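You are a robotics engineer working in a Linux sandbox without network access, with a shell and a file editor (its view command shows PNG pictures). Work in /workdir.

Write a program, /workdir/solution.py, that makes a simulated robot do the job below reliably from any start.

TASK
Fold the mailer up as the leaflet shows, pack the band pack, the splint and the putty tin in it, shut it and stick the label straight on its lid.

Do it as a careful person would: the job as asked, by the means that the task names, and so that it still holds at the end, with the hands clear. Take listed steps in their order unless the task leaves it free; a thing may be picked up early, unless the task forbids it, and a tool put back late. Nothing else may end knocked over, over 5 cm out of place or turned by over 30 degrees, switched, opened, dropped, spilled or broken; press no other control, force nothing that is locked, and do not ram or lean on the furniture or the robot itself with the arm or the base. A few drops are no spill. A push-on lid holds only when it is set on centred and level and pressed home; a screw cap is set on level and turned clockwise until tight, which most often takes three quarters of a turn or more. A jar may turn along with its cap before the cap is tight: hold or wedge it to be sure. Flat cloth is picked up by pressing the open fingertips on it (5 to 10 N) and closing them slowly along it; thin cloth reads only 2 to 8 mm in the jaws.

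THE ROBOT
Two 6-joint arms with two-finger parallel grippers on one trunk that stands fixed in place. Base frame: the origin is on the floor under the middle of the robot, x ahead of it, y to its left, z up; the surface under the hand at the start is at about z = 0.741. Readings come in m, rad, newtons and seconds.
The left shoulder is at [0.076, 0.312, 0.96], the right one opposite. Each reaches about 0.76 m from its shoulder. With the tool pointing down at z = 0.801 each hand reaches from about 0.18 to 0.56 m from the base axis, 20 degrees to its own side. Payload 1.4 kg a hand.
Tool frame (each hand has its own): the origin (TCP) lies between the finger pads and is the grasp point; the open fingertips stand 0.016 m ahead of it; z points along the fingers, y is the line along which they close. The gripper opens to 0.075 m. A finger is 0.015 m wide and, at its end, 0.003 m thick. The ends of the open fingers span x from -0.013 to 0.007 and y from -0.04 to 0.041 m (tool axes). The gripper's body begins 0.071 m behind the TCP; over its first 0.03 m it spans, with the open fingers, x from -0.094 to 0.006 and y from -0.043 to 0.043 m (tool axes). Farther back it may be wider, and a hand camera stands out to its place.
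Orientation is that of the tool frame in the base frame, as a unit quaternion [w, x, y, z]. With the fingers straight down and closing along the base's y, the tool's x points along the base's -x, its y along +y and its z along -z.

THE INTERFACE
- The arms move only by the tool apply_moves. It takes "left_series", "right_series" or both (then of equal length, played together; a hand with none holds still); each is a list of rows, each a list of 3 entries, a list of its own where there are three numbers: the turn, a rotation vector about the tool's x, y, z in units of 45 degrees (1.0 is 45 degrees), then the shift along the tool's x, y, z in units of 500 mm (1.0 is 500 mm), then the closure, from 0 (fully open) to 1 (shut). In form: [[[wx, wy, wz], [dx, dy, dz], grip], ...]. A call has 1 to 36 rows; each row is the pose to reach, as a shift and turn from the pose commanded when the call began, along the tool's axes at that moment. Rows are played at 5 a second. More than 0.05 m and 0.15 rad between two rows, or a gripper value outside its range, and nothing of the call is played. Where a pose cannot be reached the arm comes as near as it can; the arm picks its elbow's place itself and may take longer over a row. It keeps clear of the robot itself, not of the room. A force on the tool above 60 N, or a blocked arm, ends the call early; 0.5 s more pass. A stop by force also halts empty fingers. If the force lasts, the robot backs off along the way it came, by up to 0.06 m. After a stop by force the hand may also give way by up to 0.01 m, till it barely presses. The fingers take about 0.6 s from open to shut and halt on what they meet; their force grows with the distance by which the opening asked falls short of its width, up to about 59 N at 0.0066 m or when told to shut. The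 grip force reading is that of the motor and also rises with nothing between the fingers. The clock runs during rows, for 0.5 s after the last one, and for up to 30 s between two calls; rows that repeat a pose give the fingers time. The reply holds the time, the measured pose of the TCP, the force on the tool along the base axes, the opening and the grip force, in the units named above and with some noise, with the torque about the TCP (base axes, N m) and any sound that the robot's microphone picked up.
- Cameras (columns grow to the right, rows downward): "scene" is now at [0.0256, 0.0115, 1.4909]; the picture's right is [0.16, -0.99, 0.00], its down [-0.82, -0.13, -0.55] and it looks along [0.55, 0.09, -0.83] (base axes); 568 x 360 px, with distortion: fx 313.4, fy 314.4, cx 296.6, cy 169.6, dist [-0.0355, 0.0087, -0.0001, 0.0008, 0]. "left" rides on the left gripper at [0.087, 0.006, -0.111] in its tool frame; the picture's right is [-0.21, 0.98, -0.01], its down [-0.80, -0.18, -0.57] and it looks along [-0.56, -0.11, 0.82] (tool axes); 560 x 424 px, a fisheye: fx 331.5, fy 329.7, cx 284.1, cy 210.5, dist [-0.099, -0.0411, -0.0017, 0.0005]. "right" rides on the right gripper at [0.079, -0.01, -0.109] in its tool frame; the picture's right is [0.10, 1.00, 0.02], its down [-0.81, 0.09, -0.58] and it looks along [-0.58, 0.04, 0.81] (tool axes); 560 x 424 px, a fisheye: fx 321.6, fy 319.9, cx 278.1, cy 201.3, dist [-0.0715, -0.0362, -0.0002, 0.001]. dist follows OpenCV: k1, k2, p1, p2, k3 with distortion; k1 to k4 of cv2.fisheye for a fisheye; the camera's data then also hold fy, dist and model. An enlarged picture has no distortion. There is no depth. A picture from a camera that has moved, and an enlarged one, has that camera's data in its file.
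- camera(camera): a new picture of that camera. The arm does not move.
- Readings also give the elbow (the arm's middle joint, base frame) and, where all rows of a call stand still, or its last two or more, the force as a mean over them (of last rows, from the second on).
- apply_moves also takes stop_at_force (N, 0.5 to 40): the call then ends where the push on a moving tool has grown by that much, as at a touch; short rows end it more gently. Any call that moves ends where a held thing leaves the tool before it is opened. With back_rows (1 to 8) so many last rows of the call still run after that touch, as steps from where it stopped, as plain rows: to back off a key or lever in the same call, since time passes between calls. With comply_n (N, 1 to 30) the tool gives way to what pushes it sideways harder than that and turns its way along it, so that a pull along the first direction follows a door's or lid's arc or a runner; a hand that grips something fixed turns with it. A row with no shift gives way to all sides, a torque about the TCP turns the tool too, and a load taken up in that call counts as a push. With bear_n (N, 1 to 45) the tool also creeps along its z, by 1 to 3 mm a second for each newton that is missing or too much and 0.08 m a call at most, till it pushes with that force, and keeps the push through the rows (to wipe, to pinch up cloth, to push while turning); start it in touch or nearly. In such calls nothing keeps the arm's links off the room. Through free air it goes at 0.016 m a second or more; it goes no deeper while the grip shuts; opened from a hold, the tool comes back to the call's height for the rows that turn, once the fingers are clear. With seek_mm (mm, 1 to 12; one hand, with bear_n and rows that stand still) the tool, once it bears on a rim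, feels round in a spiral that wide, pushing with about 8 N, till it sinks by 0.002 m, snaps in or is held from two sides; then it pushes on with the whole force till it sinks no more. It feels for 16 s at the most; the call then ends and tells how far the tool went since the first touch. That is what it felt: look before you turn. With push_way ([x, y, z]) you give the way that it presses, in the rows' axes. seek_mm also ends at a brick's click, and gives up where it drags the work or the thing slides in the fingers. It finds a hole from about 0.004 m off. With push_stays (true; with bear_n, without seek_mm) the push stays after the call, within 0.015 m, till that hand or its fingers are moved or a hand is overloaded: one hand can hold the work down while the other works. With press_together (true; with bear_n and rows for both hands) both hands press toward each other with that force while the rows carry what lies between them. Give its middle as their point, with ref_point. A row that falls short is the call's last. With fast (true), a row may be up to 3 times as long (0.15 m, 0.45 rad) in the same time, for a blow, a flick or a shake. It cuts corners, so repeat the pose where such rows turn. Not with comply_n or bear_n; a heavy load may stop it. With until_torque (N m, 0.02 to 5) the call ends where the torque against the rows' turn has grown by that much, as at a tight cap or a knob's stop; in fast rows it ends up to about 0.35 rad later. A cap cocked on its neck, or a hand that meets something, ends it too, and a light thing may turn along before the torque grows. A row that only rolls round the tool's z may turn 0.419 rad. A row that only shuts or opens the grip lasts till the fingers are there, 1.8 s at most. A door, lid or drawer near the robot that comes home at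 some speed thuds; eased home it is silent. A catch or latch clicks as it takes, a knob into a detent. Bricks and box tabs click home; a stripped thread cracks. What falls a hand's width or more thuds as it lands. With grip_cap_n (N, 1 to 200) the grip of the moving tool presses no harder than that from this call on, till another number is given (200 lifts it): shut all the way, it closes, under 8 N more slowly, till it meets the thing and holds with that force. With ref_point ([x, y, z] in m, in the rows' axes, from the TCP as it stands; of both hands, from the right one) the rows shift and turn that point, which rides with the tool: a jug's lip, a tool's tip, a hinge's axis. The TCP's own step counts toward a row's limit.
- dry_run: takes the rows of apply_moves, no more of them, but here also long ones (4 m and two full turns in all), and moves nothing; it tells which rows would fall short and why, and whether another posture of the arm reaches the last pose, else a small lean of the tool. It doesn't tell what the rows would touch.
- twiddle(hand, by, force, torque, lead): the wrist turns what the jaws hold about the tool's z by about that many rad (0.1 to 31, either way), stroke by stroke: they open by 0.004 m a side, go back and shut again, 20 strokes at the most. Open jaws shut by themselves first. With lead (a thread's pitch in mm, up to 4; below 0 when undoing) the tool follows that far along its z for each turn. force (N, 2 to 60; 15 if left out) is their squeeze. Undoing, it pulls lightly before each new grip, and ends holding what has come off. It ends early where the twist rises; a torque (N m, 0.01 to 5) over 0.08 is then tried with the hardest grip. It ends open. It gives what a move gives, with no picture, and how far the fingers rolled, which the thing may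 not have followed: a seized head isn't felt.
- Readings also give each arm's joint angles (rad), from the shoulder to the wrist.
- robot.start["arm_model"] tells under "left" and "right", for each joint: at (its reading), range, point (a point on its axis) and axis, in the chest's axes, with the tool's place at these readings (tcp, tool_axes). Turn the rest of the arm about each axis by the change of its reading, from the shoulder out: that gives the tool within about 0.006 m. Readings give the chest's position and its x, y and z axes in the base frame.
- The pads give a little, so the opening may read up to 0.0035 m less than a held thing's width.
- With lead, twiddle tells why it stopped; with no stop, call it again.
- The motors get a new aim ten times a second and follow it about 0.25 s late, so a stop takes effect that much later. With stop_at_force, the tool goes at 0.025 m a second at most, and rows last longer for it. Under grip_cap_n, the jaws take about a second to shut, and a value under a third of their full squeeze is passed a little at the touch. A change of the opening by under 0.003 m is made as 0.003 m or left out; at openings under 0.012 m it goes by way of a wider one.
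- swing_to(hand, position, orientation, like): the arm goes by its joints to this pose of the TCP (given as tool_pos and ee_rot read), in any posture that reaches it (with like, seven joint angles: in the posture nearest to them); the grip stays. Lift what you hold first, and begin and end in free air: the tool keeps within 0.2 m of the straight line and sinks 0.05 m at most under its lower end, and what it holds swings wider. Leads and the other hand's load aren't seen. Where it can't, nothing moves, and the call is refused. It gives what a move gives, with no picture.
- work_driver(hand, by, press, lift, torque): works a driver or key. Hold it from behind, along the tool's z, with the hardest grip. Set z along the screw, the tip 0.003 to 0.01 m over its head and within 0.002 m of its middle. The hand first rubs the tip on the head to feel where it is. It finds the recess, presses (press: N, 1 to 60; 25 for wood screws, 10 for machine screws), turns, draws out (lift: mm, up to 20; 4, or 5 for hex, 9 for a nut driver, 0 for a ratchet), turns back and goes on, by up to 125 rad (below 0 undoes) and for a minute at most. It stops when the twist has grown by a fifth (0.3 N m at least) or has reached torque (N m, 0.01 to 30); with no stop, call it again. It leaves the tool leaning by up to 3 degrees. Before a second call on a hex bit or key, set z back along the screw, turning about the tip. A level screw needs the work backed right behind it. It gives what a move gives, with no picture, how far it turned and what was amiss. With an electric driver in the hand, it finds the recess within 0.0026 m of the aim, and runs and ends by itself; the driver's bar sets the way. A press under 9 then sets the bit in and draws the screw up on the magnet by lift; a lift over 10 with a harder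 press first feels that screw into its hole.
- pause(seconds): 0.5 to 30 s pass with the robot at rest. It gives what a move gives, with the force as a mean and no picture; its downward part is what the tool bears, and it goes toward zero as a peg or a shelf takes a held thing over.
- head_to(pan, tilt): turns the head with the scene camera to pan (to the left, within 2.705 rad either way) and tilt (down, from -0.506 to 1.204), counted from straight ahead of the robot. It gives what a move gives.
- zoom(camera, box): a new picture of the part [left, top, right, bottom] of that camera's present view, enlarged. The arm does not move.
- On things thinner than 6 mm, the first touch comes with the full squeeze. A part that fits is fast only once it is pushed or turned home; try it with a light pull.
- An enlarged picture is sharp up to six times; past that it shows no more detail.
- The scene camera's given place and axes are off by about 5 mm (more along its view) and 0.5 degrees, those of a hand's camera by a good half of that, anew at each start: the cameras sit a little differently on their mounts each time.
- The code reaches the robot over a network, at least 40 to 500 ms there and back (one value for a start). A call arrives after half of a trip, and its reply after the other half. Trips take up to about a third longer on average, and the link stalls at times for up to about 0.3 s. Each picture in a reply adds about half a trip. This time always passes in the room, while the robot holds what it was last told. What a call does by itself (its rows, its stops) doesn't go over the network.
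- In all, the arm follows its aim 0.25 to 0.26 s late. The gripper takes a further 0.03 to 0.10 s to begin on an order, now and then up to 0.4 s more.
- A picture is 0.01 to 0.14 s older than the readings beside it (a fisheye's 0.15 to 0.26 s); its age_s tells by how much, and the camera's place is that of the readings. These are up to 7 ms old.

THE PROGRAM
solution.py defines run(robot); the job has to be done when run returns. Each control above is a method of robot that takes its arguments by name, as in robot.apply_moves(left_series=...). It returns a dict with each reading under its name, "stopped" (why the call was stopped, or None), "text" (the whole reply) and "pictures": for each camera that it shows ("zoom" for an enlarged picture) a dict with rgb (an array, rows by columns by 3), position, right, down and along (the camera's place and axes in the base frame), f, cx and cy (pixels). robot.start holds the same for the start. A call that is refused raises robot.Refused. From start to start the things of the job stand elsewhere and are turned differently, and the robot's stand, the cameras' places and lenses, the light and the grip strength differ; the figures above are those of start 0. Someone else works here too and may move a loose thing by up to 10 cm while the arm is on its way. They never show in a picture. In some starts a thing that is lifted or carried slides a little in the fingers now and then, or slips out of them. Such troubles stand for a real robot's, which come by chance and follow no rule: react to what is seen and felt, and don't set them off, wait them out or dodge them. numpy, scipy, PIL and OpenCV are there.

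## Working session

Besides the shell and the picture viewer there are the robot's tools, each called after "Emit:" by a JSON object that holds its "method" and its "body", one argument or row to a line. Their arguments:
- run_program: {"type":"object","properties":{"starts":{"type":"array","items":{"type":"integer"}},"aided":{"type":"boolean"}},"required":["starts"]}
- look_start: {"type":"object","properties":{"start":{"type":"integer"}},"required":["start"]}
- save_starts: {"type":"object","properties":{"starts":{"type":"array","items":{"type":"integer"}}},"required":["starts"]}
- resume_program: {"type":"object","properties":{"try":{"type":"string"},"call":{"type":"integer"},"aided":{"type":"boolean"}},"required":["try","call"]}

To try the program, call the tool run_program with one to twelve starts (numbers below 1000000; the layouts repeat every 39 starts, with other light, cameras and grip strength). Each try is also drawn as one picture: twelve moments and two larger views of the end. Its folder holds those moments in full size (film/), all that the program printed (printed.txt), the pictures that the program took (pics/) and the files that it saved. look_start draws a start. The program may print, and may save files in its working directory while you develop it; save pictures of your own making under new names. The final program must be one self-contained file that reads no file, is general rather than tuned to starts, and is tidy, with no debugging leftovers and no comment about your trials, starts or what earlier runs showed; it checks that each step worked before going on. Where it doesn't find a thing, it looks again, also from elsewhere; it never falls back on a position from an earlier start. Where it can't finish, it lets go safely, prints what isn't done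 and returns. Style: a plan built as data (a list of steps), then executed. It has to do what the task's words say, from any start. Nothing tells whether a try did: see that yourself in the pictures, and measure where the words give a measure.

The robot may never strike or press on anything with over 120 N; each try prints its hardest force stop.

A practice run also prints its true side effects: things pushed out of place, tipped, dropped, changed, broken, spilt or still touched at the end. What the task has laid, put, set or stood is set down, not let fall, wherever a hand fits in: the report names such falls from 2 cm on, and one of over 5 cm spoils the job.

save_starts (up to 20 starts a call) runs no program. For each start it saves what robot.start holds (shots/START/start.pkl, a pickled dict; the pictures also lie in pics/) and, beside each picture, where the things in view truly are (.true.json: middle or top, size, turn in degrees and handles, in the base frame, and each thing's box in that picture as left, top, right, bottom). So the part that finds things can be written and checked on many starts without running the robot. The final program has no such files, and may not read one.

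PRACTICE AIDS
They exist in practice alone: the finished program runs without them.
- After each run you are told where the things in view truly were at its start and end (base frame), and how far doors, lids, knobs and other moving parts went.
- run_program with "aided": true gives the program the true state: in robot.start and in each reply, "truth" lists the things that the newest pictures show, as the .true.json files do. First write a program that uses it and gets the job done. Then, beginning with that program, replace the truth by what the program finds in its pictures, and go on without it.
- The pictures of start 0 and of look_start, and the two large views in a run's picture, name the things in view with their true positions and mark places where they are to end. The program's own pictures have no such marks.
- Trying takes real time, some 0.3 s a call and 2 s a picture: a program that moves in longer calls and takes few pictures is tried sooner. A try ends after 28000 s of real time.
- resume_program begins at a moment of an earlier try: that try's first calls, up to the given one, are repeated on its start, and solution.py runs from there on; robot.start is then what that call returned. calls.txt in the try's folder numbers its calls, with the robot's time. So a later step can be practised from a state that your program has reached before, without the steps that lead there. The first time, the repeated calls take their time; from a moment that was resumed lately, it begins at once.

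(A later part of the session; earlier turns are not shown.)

```bash
cd /workdir && cat src/fold.py
```

```text
# ---------------------------------------------------------------- strokes that fold

LEANS = (42, 30, 18, 8)


def prising(panel, hinge, out, radius, top, push, lift, tilt):
    """Stops that raise a flat flap: a finger lands beside its edge, pushes on it and takes it up by friction."""
    hinge, crease = np.array([*hinge, 0.0]), np.cross(out, EZ)
    tilts = np.tile(np.arange(-42, 43, 7), 2)
    costs = ((tilts - tilt) / (20 if tilt else 40)) ** 2
    # The pad stands almost upright, and its lower corner leads: else it is a ramp that rides over the card.
    turns = (rot(np.outer(np.sign(tilts), EZ) * -6 * DEG) @ rot(-crease * 6 * DEG) @ rot(np.outer(tilts, out) * DEG)
             @ np.repeat([axes(-EZ, crease), axes(-EZ, -crease)], len(tilts) // 2, 0))

    def stop(angle, reach, push=0.0, up=0.0, height=0.0, speed=0.08):
        return touch(hinge + rot(crease * angle * DEG) @ out * reach + EZ * height, EZ, lambda _: costs,
                     out, turns, closure=0, force=up * EZ - push * rot(crease * 0.7 * angle * DEG) @ out,
                     without=(panel,), speed=speed, grasps=1e3 * np.arange(len(turns)))

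    return ([stop(0, radius + 8, height=18), stop(0, radius + 8), stop(0, radius + 8, 0, -4),
             stop(0, radius + 1, 7.5, -4.5, speed=0.035), stop(0, radius + 1, push, -2, speed=0.04),
             stop(0, radius + 1, push, 0, speed=0.02)]
            + [stop(a, radius + 1, push, lift * min(1, a / 12), speed=0.01 + a / 2000) for a in np.linspace(0, top, 6)[1:]]
            + [stop(top - 8, radius + 2, speed=0.15), stop(top - 15, radius + 18)])


def crease_push(panel, angles, radius, length=200):
    """About the force that holds a panel at its angle, at a distance (mm) from a crease of some length."""
    return folded(angles)[panel][:3, 2] * (0.45 + 0.006 * angles[panel]) * length / radius


def shovel_turns(way, spread=(-20, -10, 0, 10, 20), slopes=(27, 33)):
    """Orientations in which the lower finger is a flat wedge that points along a level way."""
    return np.array([axes(heading * math.cos(slope * DEG) - EZ * math.sin(slope * DEG), side * np.cross(heading, EZ))
                     for heading in rot(np.outer(spread, EZ) * DEG) @ unit(way) for slope in slopes for side in (1, -1)])


def eased(stops):
    """The same stops backwards, with the push fading out."""
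    return [replace(stop, force=np.array(stop.force) * share)
            for stop, share in zip(stops[::-1], np.linspace(0.7, 0, len(stops)))]


def back_lifting(hand):
    """Stops that slide the lower of the open fingers under a wing, up to its crease, and lift lid and back wall."""
    s = SIDE[hand]
    more = dict(closure=0, without=("lid", f"{hand} wing"))
    entry = [touch((s * x, 192, z), EZ, near(2, (-s, 0, 0), 50), -EZ, shovel_turns((-s, 0.2, 0)),
                   force=-s * push * EX, speed=0.05, **more)
             for x, z, push in ((162, 22, 0), (158, 1, 0), (120, 1, 0), (101, 1, 1.5))]

    def stop(angle, x=98):
        angles = {"back": angle, "lid": 5 + angle / 20}
        place, across = folded(angles)["lid"], rot(EX * min(angle, 100) * DEG) @ EZ
        return touch(apply(place, np.array([s * x, 192, 0]) * MM) / MM, -place[:3, 2],
                     both(near(2, (-s, 0.1, -0.4), 36), near(1, across, 50, True)), -across,
                     angles=angles, force=crease_push("back", angles, 130), **more)

    lift = [stop(angle) for angle in (10, 22, 36, 52, 70, 88, 104, 122)]
    return entry + lift + eased([stop(54, 170)] + lift[3:-1])


def back_pressing(hand, now, over):
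    """Stops that bend the standing back wall far over with shut fingers, so that it springs back upright."""
    def stop(angle, off=0):
        angles = {"back": angle, "lid": 2}
        x, y = np.interp(angle, (55, 100), (80, 25)), np.interp(angle, (45, 100), (185, 134))
        return behind("lid", SIDE[hand] * x, y, angles, near(2, (-SIDE[hand], 0, -1), 75), off, speed=0.05,
                      force=crease_push("back", angles, y - 62) * np.clip((angle - now) / 50, 0, 1))

    way = [stop(now, 25)] + [stop(angle) for angle in np.linspace(now, over, 6)]
    return way + eased([stop(88, 25)] + [stop(angle) for angle in np.linspace(88, over, 5)[:-1]])


def leaning(out, lean, skews=(-12, 0, 12)):
    """Orientations whose fingers close across a crease and lean outward from it, with their costs."""
    crease, tilts = np.cross(out, EZ), np.tile(np.arange(-56, 57, 8), 2)
    turns = (rot(-crease * lean * DEG) @ rot(np.outer(tilts, out) * DEG)
             @ np.repeat([axes(-EZ, crease), axes(-EZ, -crease)], len(tilts) // 2, 0))
    return (np.vstack([rot(EZ * skew * DEG) @ turns for skew in skews]),
            np.concatenate([(tilts / 45) ** 2 + abs(skew) / 30 for skew in skews]))


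def rearing(panel, edge, out, way, back, lean, length):
    """Stops that put a leaning finger under the raised edge of a panel and take it through a list of creases.

    back: the creases on the way back, as the card follows the finger. length: of the crease, in mm.
    """
    crease, (turns, costs) = np.cross(out, EZ), leaning(out, lean)
    costs += ((42 - lean) / 45) ** 2

    def stop(angles, off=0.0, high=0.0):
        place, slope = folded(angles)[panel], sum(angles.values())
        point = apply(place, np.array([*edge, 0]) * MM) / MM - 17 * rot(crease * max(slope, 90 - lean) * DEG) @ out
        point = np.maximum(point, (-np.inf, -np.inf, 1)) + off * out + high * EZ
        rise = min(90 - slope, lean + 12) * DEG
        size = (0.45 + 0.006 * max(angles.values())) * length / np.interp(slope + lean, (70, 90), (40, 46))
        size *= np.clip((slope - sum(way[0].values())) / 20, 0, 1) / math.sin(slope * DEG + rise)
        return touch(point, EZ if slope < 40 else -place[:3, 2], lambda _: costs, out, turns, angles=angles,
                     force=size * (EZ * math.sin(rise) - out * math.cos(rise)), without=tuple(angles), speed=0.05,
                     closure=closure_for(np.interp(slope, (60, 120), (75, 40))))

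    return ([stop(way[0], 22, 20), stop(way[0], 14)] + [stop(angles) for angles in way]
            + eased([stop(back[-1], 20, 5)] + [stop(angles) for angles in back[::-1]]))


def front_turning(x, now, over, lean):
    way, back = np.linspace(now, over, 9), np.linspace(over, 88, 5)[1:]
    return rearing("front", (x, -124.5), -EY, *([{"front": a} for a in part] for part in (way, back)), lean, 200)


def ear_turning(ear, angles, over):
    """Stops that swing an ear far into the box with shut fingers."""
    hand, wall, _ = ear.split()
    now = angles[ear]

    def stop(angle, off=0):
        then = {**angles, ear: angle}
        y = np.interp(angle, (0, 70, 130), (73, 79, 71)) * (1 if wall == "back" else -1)
        return behind(ear, SIDE[hand] * 146, y, then, near(2, (-SIDE[hand], 0.2, -1.2), 60),
                      off, force=crease_push(ear, then, 46, 57) * np.clip((angle - now) / 50, 0, 1), speed=0.05)

    way = [stop(now, 16)] + [stop(angle) for angle in np.linspace(now, over, 7)]
    return way + eased([stop(75, 20)] + [stop(angle) for angle in np.linspace(75, over, 5)[:-1]])


def ear_pressing(ear, angles):
    """Stops that set shut fingertips across an ear's top edge and draw it down to the floor: its wall stands upright."""
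    hand, wall, _ = ear.split()
    turns = TURNS[(np.abs(TURNS[:, 0, 0]) > 0.75) & (np.abs(TURNS[:, 2, 0]) < 0.2) & (TURNS[:, 2, 2] < -0.5)]

    def stop(angle, high=0.0, press=0.0):
        place = folded({**angles, wall: angle})[ear]
        point = apply(place, np.array([SIDE[hand] * 125, 120 if wall == "back" else -120, 1.5]) * MM) / MM
        return touch(point + high * EZ, EZ, both(near(2, -EZ, 70), near(0, EX, 45, True)), None, turns, angles={wall: angle}, force=-press * EZ,
                     without=(ear,), speed=0.04, grasps=1e3 * np.arange(len(turns)))

    now = angles[wall]
    return [stop(now, 22), stop(now, 0, 2), stop(now, 0, 6), stop(92, 0, 8), stop(88, 3), stop(86, 25)]


def side_panels(hand):
    return tuple(f"{hand} {name}" for name in ("outer", "top", "inner", "front ear", "back ear"))


def side_angles(hand, outer, rolled):
    """The creases of a side wall whose inner part is rolled so far."""
    top = np.interp(rolled, (0, 68, 117, 180), (0, 54, 78, 90))
    return dict(zip(side_panels(hand), (outer, top, rolled - top)))


def side_rolling(hand, y, angles):
    """Stops that roll the inner wall over with one finger, while the other bears up the outer wall."""
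    s, outer, inner = SIDE[hand], f"{hand} outer", f"{hand} inner"
    now = np.array([angles[outer], rolled(angles, hand)])

    def stop(raised, rolled, off=0):
        then = side_angles(hand, raised, rolled)
        places = folded(then)
        high, radius = np.interp(rolled, (90, 170), (46, 27)), np.interp(raised + rolled, (120, 200, 260), (20, 34, 38))
        point = apply(places[inner], np.array([s * (173.1 + radius), y, -off]) * MM) / MM
        span = point - apply(places[outer], np.array([s * (103.2 + high), y, 0]) * MM) / MM
        turns, costs = leaning(s * EX, min(50, math.atan2(span[2], -s * span[0]) / DEG), (0,))
        share = np.clip((raised - now[0]) / (88 - now[0]), 0, 1)
        return touch(point, -places[inner][:3, 2], lambda _: costs, -s * EX, turns, angles=then, speed=0.03,
                     closure=closure_for(min(46, np.linalg.norm(span)) + off), without=side_panels(hand),
                     force=share * np.array([-2.4 * s, 0, -np.interp(raised + rolled, (150, 200, 270), (0, 3, 1.5))]))

    upright = 86, max(now[1], 98)
    way = [*np.linspace(now, upright, 4), *np.linspace(upright, (88, 152), 4)[1:]]
    return [stop(*now, 20)] + [stop(*pair) for pair in way]


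def side_seating(hand, stations):
    """Stops with the jaws astride the rolled wall: the inner finger pushes it outward and the palm presses its ridge."""
    s, turns = SIDE[hand], axes((0.04 * SIDE[hand], 0.71, -0.7), (0.03 * SIDE[hand], -1, -1))[None]
    return [touch((s * x, y, z), -s * EX, None, -s * EX, turns, angles=side_angles(hand, 90, 180), speed=0.05,
                  closure=closure_for(opening), without=side_panels(hand), force=(s * push, 0.15 * press, -press),
                  at=PALM if press > 5 else TIP) for x, y, z, opening, push, press in stations]


def side_raising(hand, angles, lean):
    outer, roll = angles[f"{hand} outer"], rolled(angles, hand)
    way = [(outer, roll), *np.linspace((outer + 10, roll + 10), (86, roll + 25), 5), (88, 70)]
    back = np.linspace((88, 60), (46, 36), 4)
    return rearing(f"{hand} inner", (SIDE[hand] * 233.7, 0), SIDE[hand] * EX,
                   *([side_angles(hand, *pair) for pair in part] for part in (way, back)), lean, 70)


# ---------------------------------------------------------------- steps that fold

def prise(bench, hand, panel, hinge, out, radius, top, lift, spots, attempt, tilt=0):
    stroke = bench.plan(hand, prising(panel, hinge, out, radius, top, min(6 + 2 * lift + 1.5 * attempt, 16), lift, tilt))
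    bench.hold(spots, stroke, press=25)
    for _ in range(2):
        bench.play(bench.begin(stroke)[:-2])
        caught = np.linalg.norm(bench.short_of(stroke[:-2])) < 0.024
        if caught:
            bench.settle(stroke[:-2], 3, 2)
            bench.rig.wait(3)
        bench.play(stroke[-2:])
        if caught:
            bench.angles[panel] = top / 2
            return


def bend_over(bench, stroke, dwell=8):
    """Plays a stroke, staying a while before its last five stops, so that the crease takes the bend."""
    bench.play(stroke[:-5])
    bench.settle(stroke[:-5])
    bench.rig.wait(dwell)
    bench.play(stroke[-5:])
    bench.angles.update(stroke.stops[-1].angles)


def prise_front(bench, attempt):
    prise(bench, "left", "front", (26, -61.5), -EY, 63, 45, 4.2, [(x, 10) for x in (56, 64, 72, 82)], attempt, 42)


def raise_front(bench, attempt):
    stroke = bench.plan("left", *(front_turning(-32, bench.angles["front"], 149, lean) for lean in LEANS))
    bench.hold([(x, 25) for x in (20, 40, 60, 120)], stroke, press=20)
    bend_over(bench, bench.begin(stroke))


def prise_wing(bench, attempt):
    prise(bench, "left", "left wing", (-92.2, 192), -EX, 53.5, 35, 2.7, [(45, 195), (45, 175)], attempt)


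def lift_back(bench, attempt):
    stroke = bench.plan("left", back_lifting("left"))
    bench.hold([(55, 0), (72, 5), (120, 0)], stroke, press=20)
    bend_over(bench, bench.begin(stroke), 5)


def raise_back(bench, attempt):
    stroke = bench.plan("left", back_pressing("left", bench.angles["back"], 149))
    bench.hold([(120, -15), (135, -15)], stroke)
    bend_over(bench, bench.begin(stroke))


def fold_ear(bench, attempt, ear):
    hand = ear.split()[0]
    stroke = bench.plan(hand, ear_turning(ear, bench.angles, 142))
    bench.hold([(-SIDE[hand] * x, 0) for x in (30, 55, 75)], stroke, press=14)
    bend_over(bench, bench.begin(stroke), 5)


def prise_side(bench, attempt, hand):
    s = SIDE[hand]
    prise(bench, hand, f"{hand} inner", (s * 170, 0), s * EX, 63.7, 52, 2.4, [(-s * x, 0) for x in (25, 45)], attempt)


def raise_side(bench, attempt, hand):
    stroke = bench.plan(hand, *(side_raising(hand, bench.angles, lean) for lean in LEANS))
    bench.hold([(-SIDE[hand] * x, 0) for x in (25, 45)], stroke, press=18)
    bend_over(bench, bench.begin(stroke), 5)


def stand_walls(bench):
    """Draws sagging front and back walls upright by their ears, which else stand too high for the side walls."""
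    sagging = [wall for wall in ("front", "back") if bench.angles[wall] < 84.5 and not bench.locked_creases()]
    for wall in sagging:
        stroke = bench.plan("right", ear_pressing(f"right {wall} ear", bench.angles))
        bench.play(bench.begin(stroke)[:-2])
        bench.rig.wait(3)
        bench.play(stroke[-2:])
        bench.angles[wall] = 86
    if sagging:
        bench.step_back()
        find_mailer(bench)


def roll_side(bench, attempt, hand, presses=()):
    """Rolls the inner wall into the box and presses on its ridge with these forces, till its tabs click."""
    stand_walls(bench)
    way_in = side_seating(hand, [(86, 30, 30, 34, 3.5, 2), (95, 33, 22, 20, 4, 2), (95, 33, 17, 15, 5, 6)])
    way_out = side_seating(hand, [(95, 33, 19, 18, 1, 0), (82, 30, 30, 44, 0, 0), (78, 24, 100, 70, 0, 0)])
    if not presses:
        way_in, way_out = way_in[:1], way_out[1:]
    stroke = bench.plan(hand, side_rolling(hand, 24, bench.angles) + way_in + way_out)
    bench.hold([(-SIDE[hand] * x, y) for x in (25, 45, 10) for y in (0, 25)], stroke, press=18)
    bench.play(bench.begin(stroke)[:-len(way_out)])
    bench.rig.heard = ""
    with contextlib.suppress(Trouble):
        for stop in side_seating(hand, [(95, 33, 17, wide, 6, press) for press in presses for wide in (11, 14.5)]):
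            if "click" not in bench.rig.heard:
                bench.play(Stroke(hand, [stop], bench.mailer @ stop.poses))
    bench.play(stroke[-len(way_out):])
    bench.angles.update(side_angles(hand, *((90, 180) if "click" in bench.rig.heard else (52, 105))))
    if "click" in bench.rig.heard:
        bench.step_back()
        find_mailer(bench)
        if bench.angles[f"{hand} outer"] > 82:
            bench.achieved.add(f"{hand} side")
```

```bash
cd /workdir && cat src/pack.py src/shut.py src/label.py; cat exp/dev.py
```

```text
# ---------------------------------------------------------------- packing

GRIP_TILTS = np.arange(-24, 57, 8)


def turned(place, *degrees):
    return place @ pose(rot(np.outer(degrees, EZ) * DEG))


def gripping(name, places, opening, high=0, **more):
    """A stop with the fingers across a thing's width, for some places (mailer's frame); the first is liked best."""
    turns = rot(np.outer((0, 180), EZ) * DEG)[:, None] @ rot(np.outer(GRIP_TILTS, -EY) * DEG) @ axes(-EZ, -EX)
    poses = (places[:, None] @ touch((0, 0, 4), EZ, turns=turns.reshape(-1, 3, 3)).poses).reshape(-1, 4, 4)
    tilts = np.resize(GRIP_TILTS, len(poses))
    costs = ((tilts - 20) / 60) ** 2 + 0.4 * (np.arange(len(poses)) >= 2 * len(GRIP_TILTS))
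    return Stop(pose(None, high * MM * EZ) @ poses, costs, closure=closure_for(opening), grasps=1e3 * tilts,
                **{"without": (name,), **more})


def carrying(bench, name, places, spare):
    """Stops that take a thing up, set it down at one of the places and let go by so many mm."""
    item = bench.items[name]
    here = turned(inverse(bench.mailer) @ item.place, *(range(0, 180, 15) if name == TIN else (0, -8, 8)))
    width = item.size[1] / MM
    wide, loose = min(75, width + 28), min(75, width + spare)
    return [gripping(name, here, wide, 60), gripping(name, here, wide), gripping(name, here, width, 95),
            gripping(name, places, width, 90, swing=170), gripping(name, places, width, 24),
            gripping(name, places, width, speed=0.03, without=tuple(ITEMS)), gripping(name, places, loose, without=tuple(ITEMS)),
            gripping(name, places, loose, 24, speed=0.04), gripping(name, places, loose, 85)]


def hooking(bench, name, hand):
    """Stops that draw the nearer end of a far thing toward the shoulder, which turns it lengthwise to the arm."""
    item = bench.items[name]
    here, toward = inverse(bench.mailer) @ item.place, unit(apply(inverse(item.place), ARM_BASE[hand]) * (1, 1, 0))
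    way = toward if name == TIN else unit(toward + np.sign(toward) * EY)
    start = -0.05 * way if name == TIN else np.sign(toward) * (item.size * (0.3, -0.5, 0) - 0.024 * EY) - 0.006 * toward
    return [touch(apply(here, start + way * pull * MM) / MM + high * EZ, EZ, near(2, -EZ, 70), without=(name,), speed=0.05)
            for pull, high in ((0, 45), (0, 5), (45, 5), (85, 5), (75, 45))]


def seats(bench, name):
    """Where a thing may lie in the box: the cartons at its ends, clear of the wings, and the tin between them.

    A carton goes in with its outer edge raised, which keeps the thick part of the finger off the side wall.
    """
    edges = {}
    for other, item in bench.items.items():
        if other not in (name, TIN) and is_packed(bench, other):
            x = (inverse(bench.mailer) @ item.place)[0, 3]
            edges[np.sign(x)] = x - np.sign(x) * item.size[1] / 2
    if name == TIN:
        return [turned(level((edges.get(-1, -0.03) + edges.get(1, 0.03)) / 2, 0.008, CARD, 0), 90, 75, 105)]
    width = bench.items[name].size[1]
    return [about((s * (0.078 - width), 0, CARD), -s * 14 * DEG * EY) @ turned(level(s * (0.078 - width / 2), 0.005, CARD, 0), 90)
            for s in (1, -1) if s not in edges]


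def is_packed(bench, name):
    x, y, _ = (inverse(bench.mailer) @ bench.items[name].place)[:3, 3]
    return abs(x) < 0.09 and abs(y) < 0.055


def nearer_hands(place):
    return HANDS if place[1, 3] > 0 else HANDS[::-1]


def plan_carrying(bench, name, choices, spare=7):
    for hand in nearer_hands(bench.items[name].place):
        with contextlib.suppress(Trouble):
            return bench.plan(hand, *(carrying(bench, name, places, spare) for places in choices))
    return None


def carry(bench, name, stroke):
    hand, rig = stroke.hand, bench.rig
    bench.play(bench.begin(stroke)[:1])
    bench.home_in(hand, stroke.poses[1], 1.5 * MM)
    rig.grip(hand, 1, grip_cap_n=10)
    held = Stroke(hand, [replace(stop, closure=1) for stop in stroke.stops], stroke.poses)
    bench.play(held[2:3])
    bench.things.pop(name, None)
    bench.play(bench.begin(held[3:5]))
    bench.home_in(hand, stroke.poses[4])
    drift = pose(None, apply(bench.arms[hand].aim, TIP) - apply(stroke.poses[4], TIP))
    stroke.poses[5:] = drift @ stroke.poses[5:]
    bench.play(held[5:6])
    rig.grip(hand, stroke.stops[6].closure, grip_cap_n=200)
    bench.play(stroke[7:])


def hook(bench, name):
    hand = nearer_hands(bench.items[name].place)[0]
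    bench.play(bench.begin(bench.plan(hand, hooking(bench, name, hand))))


def pack(bench, attempt, name):
    stroke = plan_carrying(bench, name, seats(bench, name))
    if stroke:
        carry(bench, name, stroke)
    else:
        hook(bench, name)


# ---------------------------------------------------------------- shutting the lid

def flap_spot(hand, flap, radius):
    """A place of the flat blank (mm) on a flap of the lid, so far from its crease."""
    return (SIDE[hand] * 20, 244 + radius) if flap == "tuck" else (SIDE[hand] * (92.2 + radius), 186)


def flap_bending(hand, flap, angles):
    """Stops that take a flap of the standing lid by its faces and bend it forward."""
    s, now = SIDE[hand], angles[flap]
    over, press = (82, 5) if flap == "tuck" else (100, 2)
    rest = 0.62 * (over - 12)
    skews = np.arange(20, 71, 10)

    def stop(angle, opening=0, back=0):
        grasp = astride(flap, *flap_spot(hand, flap, 20), {**angles, flap: angle}, [angle], 270 - s * skews,
                        closure=closure_for(opening), force=(0, 0, 0 if opening else -press), speed=0.08)
        return replace(grasp, poses=grasp.poses @ pose(None, -back * MM * EZ), costs=np.tile((skews / 30 - 1.6) ** 2, 2))

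    return ([stop(now, 40, 65), stop(now, 40), stop(now)] + [stop(angle) for angle in np.linspace(now, over, 6)[1:]]
            + [stop(0.78 * over), stop(rest), stop(rest, 40), stop(rest, 40, 5), stop(rest, 40, 65)])


def flap_nipping(hand, flap, angles):
    """Stops that roll a bent flap over with one finger and nip it flat against the lid."""
    lid, now = folded(angles)["lid"][:3, :3], angles[flap]
    inward, out = lid[:, 2], lid @ np.cross(EZ, PANELS[flap][2])

    def stop(angle, off=0):
        then = {**angles, flap: angle}
        place = folded(then)[flap]
        point = apply(place, np.array([*flap_spot(hand, flap, 38), 0]) * MM) / MM + off * out
        opening = 38 * math.sin(max(angle, 90) * DEG) + np.interp(angle, (110, 135, 170), (16, 7, 2))
        like = both(near(2, -out, 70), near(1, inward, np.interp(angle, (90, 150), (30, 17)), True))
        push = np.interp(angle, (now, now + 40, 130, 170), (0, 1, 0.8, 0)) * (5 if flap == "tuck" else 3.2)
        return touch(point, -place[:3, 2], like, inward, angles=then, closure=closure_for(opening), speed=0.04,
                     without=(flap, "lid"), force=-push * out)

    way = [stop(now, 22)] + [stop(angle) for angle in np.linspace(now, 172, 7)]
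    return way + eased([stop(95, 30)] + [stop(angle) for angle in (95, 115, 135, 155)])


def work_flaps(bench, *strokes):
    strokes = [bench.begin(stroke) for stroke in strokes]
    for part, dwell in ((slice(2), 0.5), (slice(2, -5), 6), (slice(-5, -2), 0.5)):
        bench.play(*(stroke[part] for stroke in strokes))
        bench.rig.wait(dwell)
    bench.play(*(stroke[-2:] for stroke in strokes))
    for stroke in strokes:
        flap = stroke.stops[-1].without[0]
        bench.angles[flap] = stroke.stops[-1].angles[flap]


def bend_wings(bench, attempt):
    """Bends both wings at once: their twists on the box then cancel."""
    work_flaps(bench, *(bench.plan(hand, flap_bending(hand, f"{hand} wing", bench.angles)) for hand in HANDS))


def fold_tuck(bench, attempt):
    stops = flap_nipping if bench.angles["tuck"] > 30 else flap_bending
    work_flaps(bench, bench.plan("left", stops("left", "tuck", bench.angles)))


def fold_wing(bench, attempt, hand):
    s, angles = SIDE[hand], bench.angles
    stroke = bench.plan(hand, flap_nipping(hand, f"{hand} wing", angles))
    grasps = [astride("front", -s * x, -96, angles, [angles["front"]], 90 - s * np.arange(0, 41, 10)) for x in (0, 20, 40)]
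    bench.clamp(OTHER[hand], bench.holding_pose(OTHER[hand], either(grasps), [stroke], 18), 18)
    work_flaps(bench, stroke)


def lid_lowering(hand, angles):
    """Stops that lower the lid by its fold: one finger pushes the lid, the other guides the tuck behind the front wall."""
    x, flaps = SIDE[hand] * 25, ("lid", "tuck", "front", "left wing", "right wing")

    def stop(angle, wider=0, guide=0.0, press=0.0, high=0):
        then, lean = {**angles, "lid": angle}, np.interp(angle, (0, 70, 90), (-12, 38, 15))
        place, slant = folded(then)["lid"], min(angle - lean, 34) * DEG
        opening = 26 / math.cos(slant)
        point = apply(place, np.array([x, 231 - opening * math.sin(slant), 0]) * MM) / MM
        turns, costs = leaning(-EY, lean, (0,))
        return touch(point + high * (EZ - 0.25 * place[:3, 2]), -place[:3, 2], lambda _: costs, EY, turns, angles=then,
                     closure=closure_for(opening + wider), force=place[:3, :3] @ (0, -guide, press), without=flaps, speed=0.05)

    return ([stop(angles["lid"], 12, high=40), stop(angles["lid"], 12, high=14)]
            + [stop(angle, 0, 3.5, 2 * bool(k)) for k, angle in enumerate(np.linspace(angles["lid"], 73, 7))]
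            + [stop(75, 30, 0, 3), stop(84, 30, 0, 5), stop(90, 30, 0, 10), stop(90, 30), stop(90, 30, high=40)])


def shut_lid(bench, attempt):
    stroke = bench.plan("left", lid_lowering("left", bench.angles))
    bench.play(bench.begin(stroke)[:-2])
    bench.rig.wait(3)
    bench.play(stroke[-2:])
    bench.angles["lid"] = 90


# ---------------------------------------------------------------- the label
# Its frame: origin in its middle, x along its long side, y from the edge that overhangs the feeder to the far one.

LABEL_SEAT = pose(None, np.array([13, 0, 65]) * MM)


def corner_grasp(frame, point, slope, roll=0, opening=0, back=0, **more):
    """A stop with the fingers on both faces of the label's near right corner, which is at a point (mm) of a frame."""
    skews = np.arange(-45, 61, 15)
    turns = rot(-EX * slope * DEG) @ rot(EY * roll * DEG) @ np.array(
        [axes(z, s * np.cross(EZ, z)) for s in (1, -1) for z in rot(np.outer(skews, EZ) * DEG) @ EY])
    poses = frame @ pose(turns, np.array(point) * MM - turns @ TIP) @ pose(None, -back * MM * EZ)
    return Stop(poses, np.tile((skews / 30) ** 2, 2), closure=closure_for(opening), without=("feeder", "lid"),
                grasps=1e3 * np.arange(len(turns)), **more)


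def label_peeling(frame):
    """Stops that take the label's overhanging corner and peel it off the feeder, its outer edge first."""
    return ([corner_grasp(frame, (42, -34, 0), 6, 0, *jaws) for jaws in ((30, 45), (30, 0), (0, 0))]
            + [corner_grasp(frame, (42, -33, high), 20, roll, force=pull * EZ, speed=0.02)
               for high, roll, pull in ((6, 0, 2.5), (8, -6, 4), (10, -12, 4))]
            + [corner_grasp(frame, (42, -30, high), 20, roll) for high, roll in ((60, -8), (100, 0))])


def label_laying():
    """Stops that lay the hanging label on the lid, its far edge first, and draw the fingers out from under it."""
    return [corner_grasp(LABEL_SEAT, *station, speed=0.03) for station in (
        ((42, -11, 85), 32, 16), ((42, -11, 57), 32, 16), ((42, -23, 42), 32, 10), ((42, -29, 27), 32, 5),
        ((42, -32, 11), 32, 0), ((42, -28, 17), 32, 0, 14), ((62, -48, 29), 32, 0, 14))]


def label_pressing():
    """Stops that press the label on, spot by spot, with the shut fingertips."""
    spots = [(x, y) for row, y in enumerate((29, 0, -25)) for x in (-31, 0, 33)[::1 if row % 2 else -1]]
    return [touch(LABEL_SEAT[:3, 3] / MM + (x, y, high), EZ, near(2, (-0.3, 0.2, -1), 35), force=-press * EZ,
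                  without=("lid",)) for x, y in spots for high, press in ((16, 0), (1, 0), (0, 7), (0, 7), (16, 0))]


def stick_label(bench, attempt):
    """The left hand keeps the lid down, which the glue would else draw open."""
    peeling = label_peeling(inverse(bench.mailer) @ bench.label)
    stroke = bench.plan("right", peeling + label_laying())
    laying, pressing = stroke[len(peeling):], bench.plan("right", label_pressing())
    bench.play(bench.begin(stroke)[:1])
    bench.home_in("right", stroke.poses[1])
    bench.rig.grip("right", 1)
    bench.play(stroke[3:len(peeling)])
    bench.hold([(-74, y) for y in (-20, 0)], laying, pressing, press=6, height=66)
    bench.play(laying[:1])
    bench.home_in("right", laying.poses[0])
    bench.play(laying[1:-2])
    bench.rig.wait(2)
    bench.play(laying[-2:-1])
    bench.play(laying[-1:])
    bench.play(bench.begin(pressing))

# ---- development helpers
import time
np.set_printoptions(formatter={'float':lambda v:'%.0f'%v},linewidth=200)
_LOG=open('log.txt','w')
def log(*a):
    print(*a,file=_LOG);_LOG.flush()
TRUE_NAMES={'front wall':'front','back wall':'back','lid':'lid','tuck flap':'tuck'};SHORT={'front':'F','back':'B','lid':'lid','tuck':'tuck'}
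for _s in HANDS:
    for _n,_m,_k in (('front ear','front ear','fe'),('back ear','back ear','be'),('outer wall','outer','o'),('wall top','top','t'),('inner wall','inner','i'),('lid wing','wing','w')):
        TRUE_NAMES[f'{_s} {_n}']=f'{_s} {_m}';SHORT[f'{_s} {_m}']=_s[0].upper()+_k
TRUTH={};TRUE_ANGLES={}
def take_truth(r):
    for t in r.get('truth',[]):
        TRUTH[t['name']]=t
        if 'now' in t and t['name'][7:] in TRUE_NAMES: TRUE_ANGLES[TRUE_NAMES[t['name'][7:]]]=t['now']
KNOWN=('stops so far','time_s','chest','head pan','left joints','right joints')+tuple(h+'_'+k for h in HANDS for k in ('tool','ee','contact','moment','opening','grip','joint','elbow','mean'))
_note=Rig.note
def _noted(self,r):
    c=TRUTH.get('mailer');take_truth(r);d=TRUTH.get('mailer')
    if c and (math.dist(c['centre'],d['centre'])>.004 or abs(c['yaw']-d['yaw'])>2):
        import traceback;log('   MOVED',f"[{r['time_s']:.0f}s]",np.subtract(d['centre'],c['centre'])*1000,d['yaw']-c['yaw'],[f.name for f in traceback.extract_stack()[-7:-1] if f.name[0]!='_'])
    e=' ; '.join(l for l in r['text'].replace(r['stopped'] or '@','').split('\n') if l and not l.startswith(KNOWN))
    if e or r['stopped']: log('   >>',f"[{r['time_s']:.0f}s]",r['stopped'] or '',e[:260])
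    return _note(self,r)
Rig.note=_noted
DIG=[0]
def tstr(r):
    if 'mailer' not in TRUTH: return ''
    t=TRUTH['mailer'];fresh={TRUE_NAMES.get(u['name'][7:]) for u in r.get('truth',[])}
    return f"M{[int(round(v*1000)) for v in t['centre']]} {t['yaw']:.0f} t{t['tilt']} | "+' '.join(sorted(f"{SHORT[n]}{'=' if n in fresh else '~'}{a:.{DIG[0]}f}" for n,a in TRUE_ANGLES.items() if abs(a)>2.5))
def true_mailer():
    m=TRUTH['mailer'];z=m['centre'][2]-0.0015
    P,Q=[np.zeros(2)],[m['centre'][:2]];F=folded(TRUE_ANGLES)
    return level(*m['centre'][:2],(m['centre'][2]+sum(m['foot_top_z']))/3-0.0015,m['yaw']*DEG)
def sync(b):
    b.mailer=true_mailer();b.angles.update(TRUE_ANGLES)
    for n in ('band pack','splint','putty tin'):
        if n in TRUTH: t=TRUTH[n];b.items[n]=Item(level(*t['centre'][:2],t['foot_top_z'][0],t['yaw']*DEG),np.array(t['size']));b.things[n]=box_points(b.items[n].place,t['size'])
    if 'label' in TRUTH: t=TRUTH['label'];b.label=level(*t['centre'],t['yaw']*DEG)
    if 'label' in TRUTH and 'feeder' not in b.things:
        t=TRUTH['label'];b.things['feeder']=box_points(level(*t['centre'][:2],b.mailer[2,3],t['yaw']*DEG)@pose(None,[0,0.025,0]),(0.12,0.145,0.078))
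def state(b,tag,*hands):
    rig=b.rig;s=f"[{rig.reply['time_s']:.0f}s] {tag}: ";Mi=inverse(b.mailer)
    for h in hands:
        a=rig.arms[h];A=Mi@a.at;C=Mi@a.aim
        s+=f"{h[0]} tip{apply(A,TIP)*1000} F{Mi[:3,:3]@a.force} o{a.opening*1000:.0f} "
    log(s,tstr(rig.reply))
def show(b,poses):
    Mi=inverse(b.mailer)
    log('   plan',' '.join('z%s x%s'%tuple(''.join('%+d'%round(v*9) for v in (Mi@T)[:3,k]) for k in (2,0))+';' for T in poses))
def stored_bench(robot,known='',st=12):
    LONG={v:k for k,v in SHORT.items()}
    for w in known.replace('~','=').split(): TRUE_ANGLES[LONG[w.split('=')[0]]]=float(w.split('=')[1])
    take_truth(robot.start)
    if st is None:
        c=TRUTH['mailer']['centre'];st=min({0:(.407,-.007),12:(.45,.119),25:(.447,.078)}.items(),key=lambda kv:math.hypot(kv[1][0]-c[0],kv[1][1]-c[1]))[0]
    if 'left' not in robot.start['pictures'] or 'scene' not in robot.start['pictures']:
        r=robot.pause(seconds=0.5)
        for h in ('left','right','scene'): p=robot.camera(camera=h);take_truth(p);r['pictures'].update(p['pictures'])
        robot.start=r
    rig=Rig(robot)
    for h in HANDS:
        e,m=STORED[f'{st} {h}'];rig.arms[h].errors=np.array(e);rig.arms[h].mount=np.array(m)
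        u,_,v=np.linalg.svd(rig.arms[h].mount[:3,:3]);rig.arms[h].mount[:3,:3]=u@v
    rig.sc=View(robot.start['pictures']['scene'])
    b=Bench(rig);sync(b);return b
def shot(b,p=(0,0,30),w=110):
    rig=b.rig;u=rig.sc.project(apply(b.mailer,np.array(p)*MM));u=np.clip(u,[w+1,w*.63+1],[567-w,359-w*.63])
    r=rig.robot.zoom(camera='scene',box=[int(u[0]-w),int(u[1]-w*.63),int(u[0]+w),int(u[1]+w*.63)]);take_truth(r);return r
FAKE=False
def peek(b,h,p,w=50):
    if FAKE: return
    a=b.arms[h];v=View(b.rig.robot.start['pictures'][h]);u=v.project(apply(b.mailer,np.array(p)*MM),a.at@a.camera_mount())
    u=np.clip(u,[w+1,w*.63+1],[559-w,423-w*.63])
    take_truth(b.rig.robot.zoom(camera=h,box=[int(u[0]-w),int(u[1]-w*.63),int(u[0]+w),int(u[1]+w*.63)]))

_hold=Bench.hold
def _held(self,spots,*a,**k):
    _hold(self,spots,*a,**k);h=OTHER[a[0].hand];A=self.arms[h]
    state(self,f"held z{(inverse(self.mailer)@A.at)[:3,2]*9}",h)
Bench.hold=_held
_play=Bench.play
VERB=[0];SHOTS=[0]
def _played(self,*sts,**k):
    n=len(sts[0].stops);step=VERB[0] or n
    for i in range(0,n,step):
        ps=[st[i:i+step] for st in sts];_play(self,*ps,**k)
        if SHOTS[0] and not k: self.rig.reply['truth']=shot(self).get('truth',[])
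        if VERB[0] or not k and n!=5 and n!=2: state(self,f"  {i+len(ps[0].stops)}/{n} lag"+''.join(f"{self.mailer[:3,:3].T@self.short_of(p)*1000}" for p in ps)+(' x%.1f'%np.linalg.norm(k['extra']) if k else ''),*[p.hand for p in ps])
Bench.play=_played
_plan=Bench.plan
def _planned(self,*a,**k):
    t=time.process_time();s=_plan(self,*a,**k);show(self,s.poses[::2]);return s
Bench.plan=_planned
def look(b,tag='',**fake):
    b.step_back();TRUE_ANGLES.update({k:v for k,v in b.angles.items() if k!='floor'});log(f'LOOK {tag} [{b.rig.reply["time_s"]:.0f}s]',tstr(shot(b,(0,20,40),125)))
    if FAKE: b.angles.update({k.replace('_',' '):v for k,v in fake.items()})
    else: sync(b)
_wait=Rig.wait
def _waited(self,*a):
    _wait(self,*a)
    if VERB[0]: log('  waited',[round(a.opening*1000,1) for a in self.arms.values()],tstr(self.reply))
Rig.wait=_waited

def guarded(f):
    def run(robot):
        try: f(robot)
        except Trouble as e:
            import traceback;log('Trouble',e,[x.name for x in traceback.extract_tb(e.__traceback__)][1:])
    return run
def why(b,hand,stop,alone=False):
    r=b.room(hand,stop.angles,stop.without,(PARKED[OTHER[hand]],1.) if alone else None);T=b.mailer@stop.poses;ok=solve_arm(hand,T)[1]>.04
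    log('why: reach',ok.sum(),'of',len(ok));T=T[ok]
    if not len(T): return
    g=r.clearance(T,stop.closure,True);F=folded({**b.angles,**stop.angles})
    for k in np.argsort(-g)[:3]:
        parts={n:apply(b.mailer@F[n],PANEL_POINTS[n]) for n in PANELS if n not in stop.without};parts={n:p[p[:,2]>b.mailer[2,3]+.005] for n,p in parts.items()};parts.update(b.things)
        far=whole_arm(OTHER[hand],PARKED[OTHER[hand]],1.)
        base=Room(hand,r.table,np.zeros((0,3)),far).clearance(T[k:k+1],stop.closure,True)[0]
        gs={n:Room(hand,-1,p,far).clearance(T[k:k+1],stop.closure,True)[0] for n,p in parts.items() if len(p)}
        log('  why z',(inverse(b.mailer)@T[k])[:3,2]*9,'x',(inverse(b.mailer)@T[k])[:3,0]*9,'table/trunk %.0f other %.0f'%(base*1e3,r.from_robot(T[k:k+1],stop.closure)[0]*1e3),{n:round(v*1e3) for n,v in gs.items() if v<.006})
_plan2=Bench.plan
def _why_planned(self,hand,*choices,**k):
    try: return _plan2(self,hand,*choices,**k)
    except Trouble as e:
        m=re.search(r'stop (\d+)',str(e))
        if m and WHY[0]: why(self,hand,choices[-1][int(m[1])],k.get('alone',True))
        raise
WHY=[1]
Bench.plan=_why_planned

def eye(b,h,target,way,dist=0.2,w=60):
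    "takes a hand's camera to look at a mailer point (mm) along a way"
    m=b.arms[h].camera_mount();along=TURNS@m[:3,2];c=np.arccos(np.clip(along@unit(way),-1,1));k=c<0.5
    place=np.array(target)*MM-unit(way)*dist-TURNS[k]@m[:3,3]
    st=b.plan(h,[Stop(pose(TURNS[k],place),(c[k]/.3)**2)]);b.begin(st);b.rig.wait();peek(b,h,target,w)
TRAY='B=89 F=89 Lbe=89.5 Lfe=89.5 Rbe=89.5 Rfe=89.5 Li=98.4 Lo=89.6 Lt=81 Ri=100 Ro=89.7 Rt=79 '
_clamp=Bench.clamp
def _clamped(self,g,*a,**k):
    _clamp(self,g,*a,**k);h=g;A=self.arms[h]
    state(self,f"clamped z{(inverse(self.mailer)@A.at)[:3,2]*9}",h)
Bench.clamp=_clamped
_route=Room.route
def _routed(self,start,goal,closure,random):
    try: return _route(self,start,goal,closure,random)
    except Trouble:
        E=np.array([start,goal]);log('why route: gaps',self.clearance(E,closure)*1e3,'robot',self.from_robot(E,closure)*1e3,'room',solve_arm(self.hand,E)[1]*100,'at',E[:,:3,3]*1e3,closure);raise
Room.route=_routed
```

```bash
cd /workdir && grep -nE "^(def|class|[A-Z_]+ =|import|from)|    def " src/core.py src/sight.py | cut -c1-170; cat tools/layouts.py tools/fake.py; cat tools/ed.py
```

```text
src/core.py:1:import contextlib
src/core.py:2:import math
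src/core.py:3:import re
src/core.py:4:from collections import Counter
src/core.py:5:from dataclasses import dataclass, field, replace
src/core.py:6:from typing import Callable
src/core.py:8:import cv2
src/core.py:9:import numpy as np
src/core.py:10:from scipy.ndimage import binary_fill_holes
src/core.py:11:from scipy.optimize import least_squares
src/core.py:12:from scipy.sparse.csgraph import dijkstra
src/core.py:13:from scipy.spatial.transform import Rotation
src/core.py:15:MM = 0.001
src/core.py:16:DEG = math.pi / 180
src/core.py:18:HANDS = ("left", "right")
src/core.py:19:OTHER = {"left": "right", "right": "left"}
src/core.py:20:SIDE = {"left": -1, "right": 1}
src/core.py:23:class Trouble(Exception):
src/core.py:30:def unit(v):
src/core.py:35:def rot(vector):
src/core.py:40:def rotvec(matrix):
src/core.py:44:def pose(turn=None, place=(0, 0, 0)):
src/core.py:51:def level(x, y, z, yaw):
src/core.py:55:def yaw_of(T):
src/core.py:59:def inverse(T):
src/core.py:64:def apply(T, points):
src/core.py:71:def axes(z, x):
src/core.py:78:def about(point, vector):
src/core.py:84:def blend(A, B, share):
src/core.py:90:def gap(A, B):
src/core.py:96:def wrap(angle, period=2 * math.pi):
src/core.py:100:def along_outline(corners, step):
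src/core.py:113:ARM_BASE = {"left": np.array([0.06, 0.3, 0.96]), "right": np.array([0.06, -0.3, 0.96])}
src/core.py:114:LINKS = np.array([[0.02, 0, 0], [0, 0, 0.264], [0.245, 0, 0.06], [0.074, 0, 0], [0, 0, 0], [0.1663, 0, -0.044]])
src/core.py:115:JOINT_AXES = np.array([EZ, EY, EY, EY, -EZ, EX])
src/core.py:116:JOINT_SKEWS = np.array([np.cross(np.eye(3), axis) for axis in JOINT_AXES])
src/core.py:117:FLANGE = np.array([[0.0, 0, 1], [0, 1, 0], [-1, 0, 0]])
src/core.py:118:JOINT_LOW = np.array([-2.5, -1.535, -1.535, -1.535, -1.535, -2.059])
src/core.py:119:JOINT_HIGH = np.array([2.5, 2.059, 1.483, 1.535, 1.535, 2.059])
src/core.py:120:JOINT_STIFFNESS = np.array([80.0, 80, 80, 10, 10, 10])
src/core.py:121:JOINT_LAG = np.array([0.003, 0.007, 0.005, 0.005, 0.006, 0.004])
src/core.py:122:TIP = (-1 * MM, 0, 16 * MM)
src/core.py:123:PALM = (7 * MM, 0, -62 * MM)
src/core.py:126:def reading_from_joints(hand, q):
src/core.py:131:def forward(hand, q):
src/core.py:145:def joint_room(q):
src/core.py:149:def solve_arm(hand, T):
src/core.py:169:def pushing(hand, T, force, at=TIP):
src/core.py:177:def gravity_torques(hand, q):
src/core.py:188:class View:
src/core.py:191:    def __init__(self, data):
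src/core.py:202:    def project(self, points, place=None):
src/core.py:221:    def rays(self, pixels):
src/core.py:236:    def on_plane(self, pixels, height):
src/core.py:240:    def inside(self, pixels, border=2):
src/core.py:244:def sample(image, pixels):
src/core.py:250:def read_pose(reply, hand):
src/core.py:255:def quaternion(T):
src/sight.py:5:def greenness(rgb):
src/sight.py:9:def tealness(rgb):
src/sight.py:14:def blobs(mask, least=20):
src/sight.py:21:def closed(mask, size):
src/sight.py:25:def fit_outline(view, contrast, outline, start, spread, reaches, weigh=None):
src/sight.py:54:def fit_camera(view, contrast, points, spread, reaches):
src/sight.py:56:    def moved(x):
src/sight.py:66:PLAN_OF_BLANK = np.full((500, 640), -1, np.int32)
src/sight.py:71:def panel_at(points):
src/sight.py:77:def _rims():
src/sight.py:88:BLANK_OUTLINE = np.array([RIM, RIM + MM * RIM_OUTWARD])[
src/sight.py:92:BENDS = {"back": (0, 112), "lid": (-12, 96), "front": (0, 115), "tuck": (-8, 135),
src/sight.py:95:BEND_INDEX = {name: 3 + k for k, name in enumerate(BENDS)}
src/sight.py:98:def rolled(angles, hand):
src/sight.py:102:class MailerFit:
src/sight.py:105:    def __init__(self, view, height, locked=None):
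src/sight.py:119:    def state(mailer, angles):
src/sight.py:123:    def unpack(self, x):
src/sight.py:131:    def places(self, x):
src/sight.py:135:    def rims(self, places):
src/sight.py:142:    def silhouette(self, places):
src/sight.py:148:    def showing(self, places, mask):
src/sight.py:166:    def weights(self, x):
src/sight.py:170:    def covering(self, x):
src/sight.py:173:    def score(self, x, blur=2.0):
src/sight.py:181:    def refine(self, x, reaches=(7, 4, 2.5), give=4.0):
src/sight.py:190:    def locate(self, x, turns):
src/sight.py:192:        def centred(x):
src/sight.py:204:    def scan(self, x, names, step):
src/sight.py:213:    def track(self, mailer, guesses, turns):
import sys,pickle,os,json,numpy as np
os.chdir('/workdir/tmp');sys.path.insert(0,'/workdir')
import solution as S
from solution import *
def truth(st):
    T={}
    for c in ['scene','right','left']:
        for t in json.load(open(f'/workdir/shots/{st}/pics/000_{c}.true.json'))['things']: T[t['name']]=t
    return T
class R: pass
def bench(st,M=None):
    r=R();r.start=pickle.load(open(f'/workdir/shots/{st}/start.pkl','rb'));b=Bench(Rig(r));S.TRUTH.clear();S.TRUTH.update(truth(st));S.TRUE_ANGLES.clear();sync(b)
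    for h,a in b.arms.items(): a.read=a.told=a.sent=PARKED[h]
    if M: b.mailer=level(M[0],M[1],b.mailer[2,3],M[2]*DEG)
    return b
def setang(b,s):
    LONG={v:k for k,v in SHORT.items()}
    for w in s.split(): b.angles[LONG[w.split('=')[0]]]=float(w.split('=')[1])
WHY[0]=0
"""kinematic stand-in for the robot: catches code errors and planning failures offline"""
import sys,pickle,os,time,numpy as np
os.chdir('/workdir/tmp');sys.path.insert(0,'/workdir')
import solution as S
class Fake:
    class Refused(Exception): pass
    def __init__(s,st):
        s.start=pickle.load(open(f'../shots/{st}/start.pkl','rb'));import json
        T={}
        for c in ['scene','right','left']:
            for t in json.load(open(f'../shots/{st}/pics/000_{c}.true.json'))['things']: T[t['name']]=t
        T['mailer'].update(eval(os.environ.get('M','dict(centre=[.41,.04,.736],yaw=-90)')));s.start['truth']=[t for t in T.values() if 'now' not in t];s.T={h:S.read_pose(s.start,h) for h in S.HANDS};s.t=0;s.g={h:0 for h in S.HANDS}
    def reply(s):
        r=dict(s.start);r.update(text='',stopped=None,time_s=s.t,truth=[])
        for h in S.HANDS: r[h+'_tool_pos']=s.T[h][:3,3].tolist();r[h+'_ee_rot']=S.quaternion(s.T[h]);r[h+'_opening']=0.075*(1-s.g[h])
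        return r
    def apply_moves(s,**k):
        for h in S.HANDS:
            if h+'_series' in k:
                A=s.T[h];rows=k[h+'_series'];assert len(rows)<=36
                for w,d,g in rows:
                    B=A@S.pose(S.rot(np.array(w)*45*S.DEG),np.array(d)*0.5);a,b=S.gap(s.T[h],B);assert a<=0.05 and b<=0.15,(a,b);s.T[h]=B;s.g[h]=g
        s.t+=len(rows)*0.2+0.5;return s.reply()
    def pause(s,seconds): s.t+=seconds;return s.reply()
    def zoom(s,**k): return s.reply()
    def camera(s,**k): return s.reply()
S.FAKE=True
S.Bench.short_of=lambda b,s:np.zeros(3)
_lg=S.Bench.let_go
def lg(b,h):
    if h in b.holds: b.rig.move({h:[b.holds[h][0]]},0.2)
    _lg(b,h)
S.Bench.let_go=lg
t=time.time()
try: S.run(Fake(int(sys.argv[1])))
finally: print(open('log.txt').read()[-int(os.environ.get('N',3000)):],'cpu',time.time()-t)
def sub(f,*pairs):
    f='/workdir/'+(f if '/' in f else 'src/'+f);s=open(f).read()
    for a,b in zip(pairs[::2],pairs[1::2]):
        assert a in s,(f,a);s=s.replace(a,b)
    open(f,'w').write(s)
```

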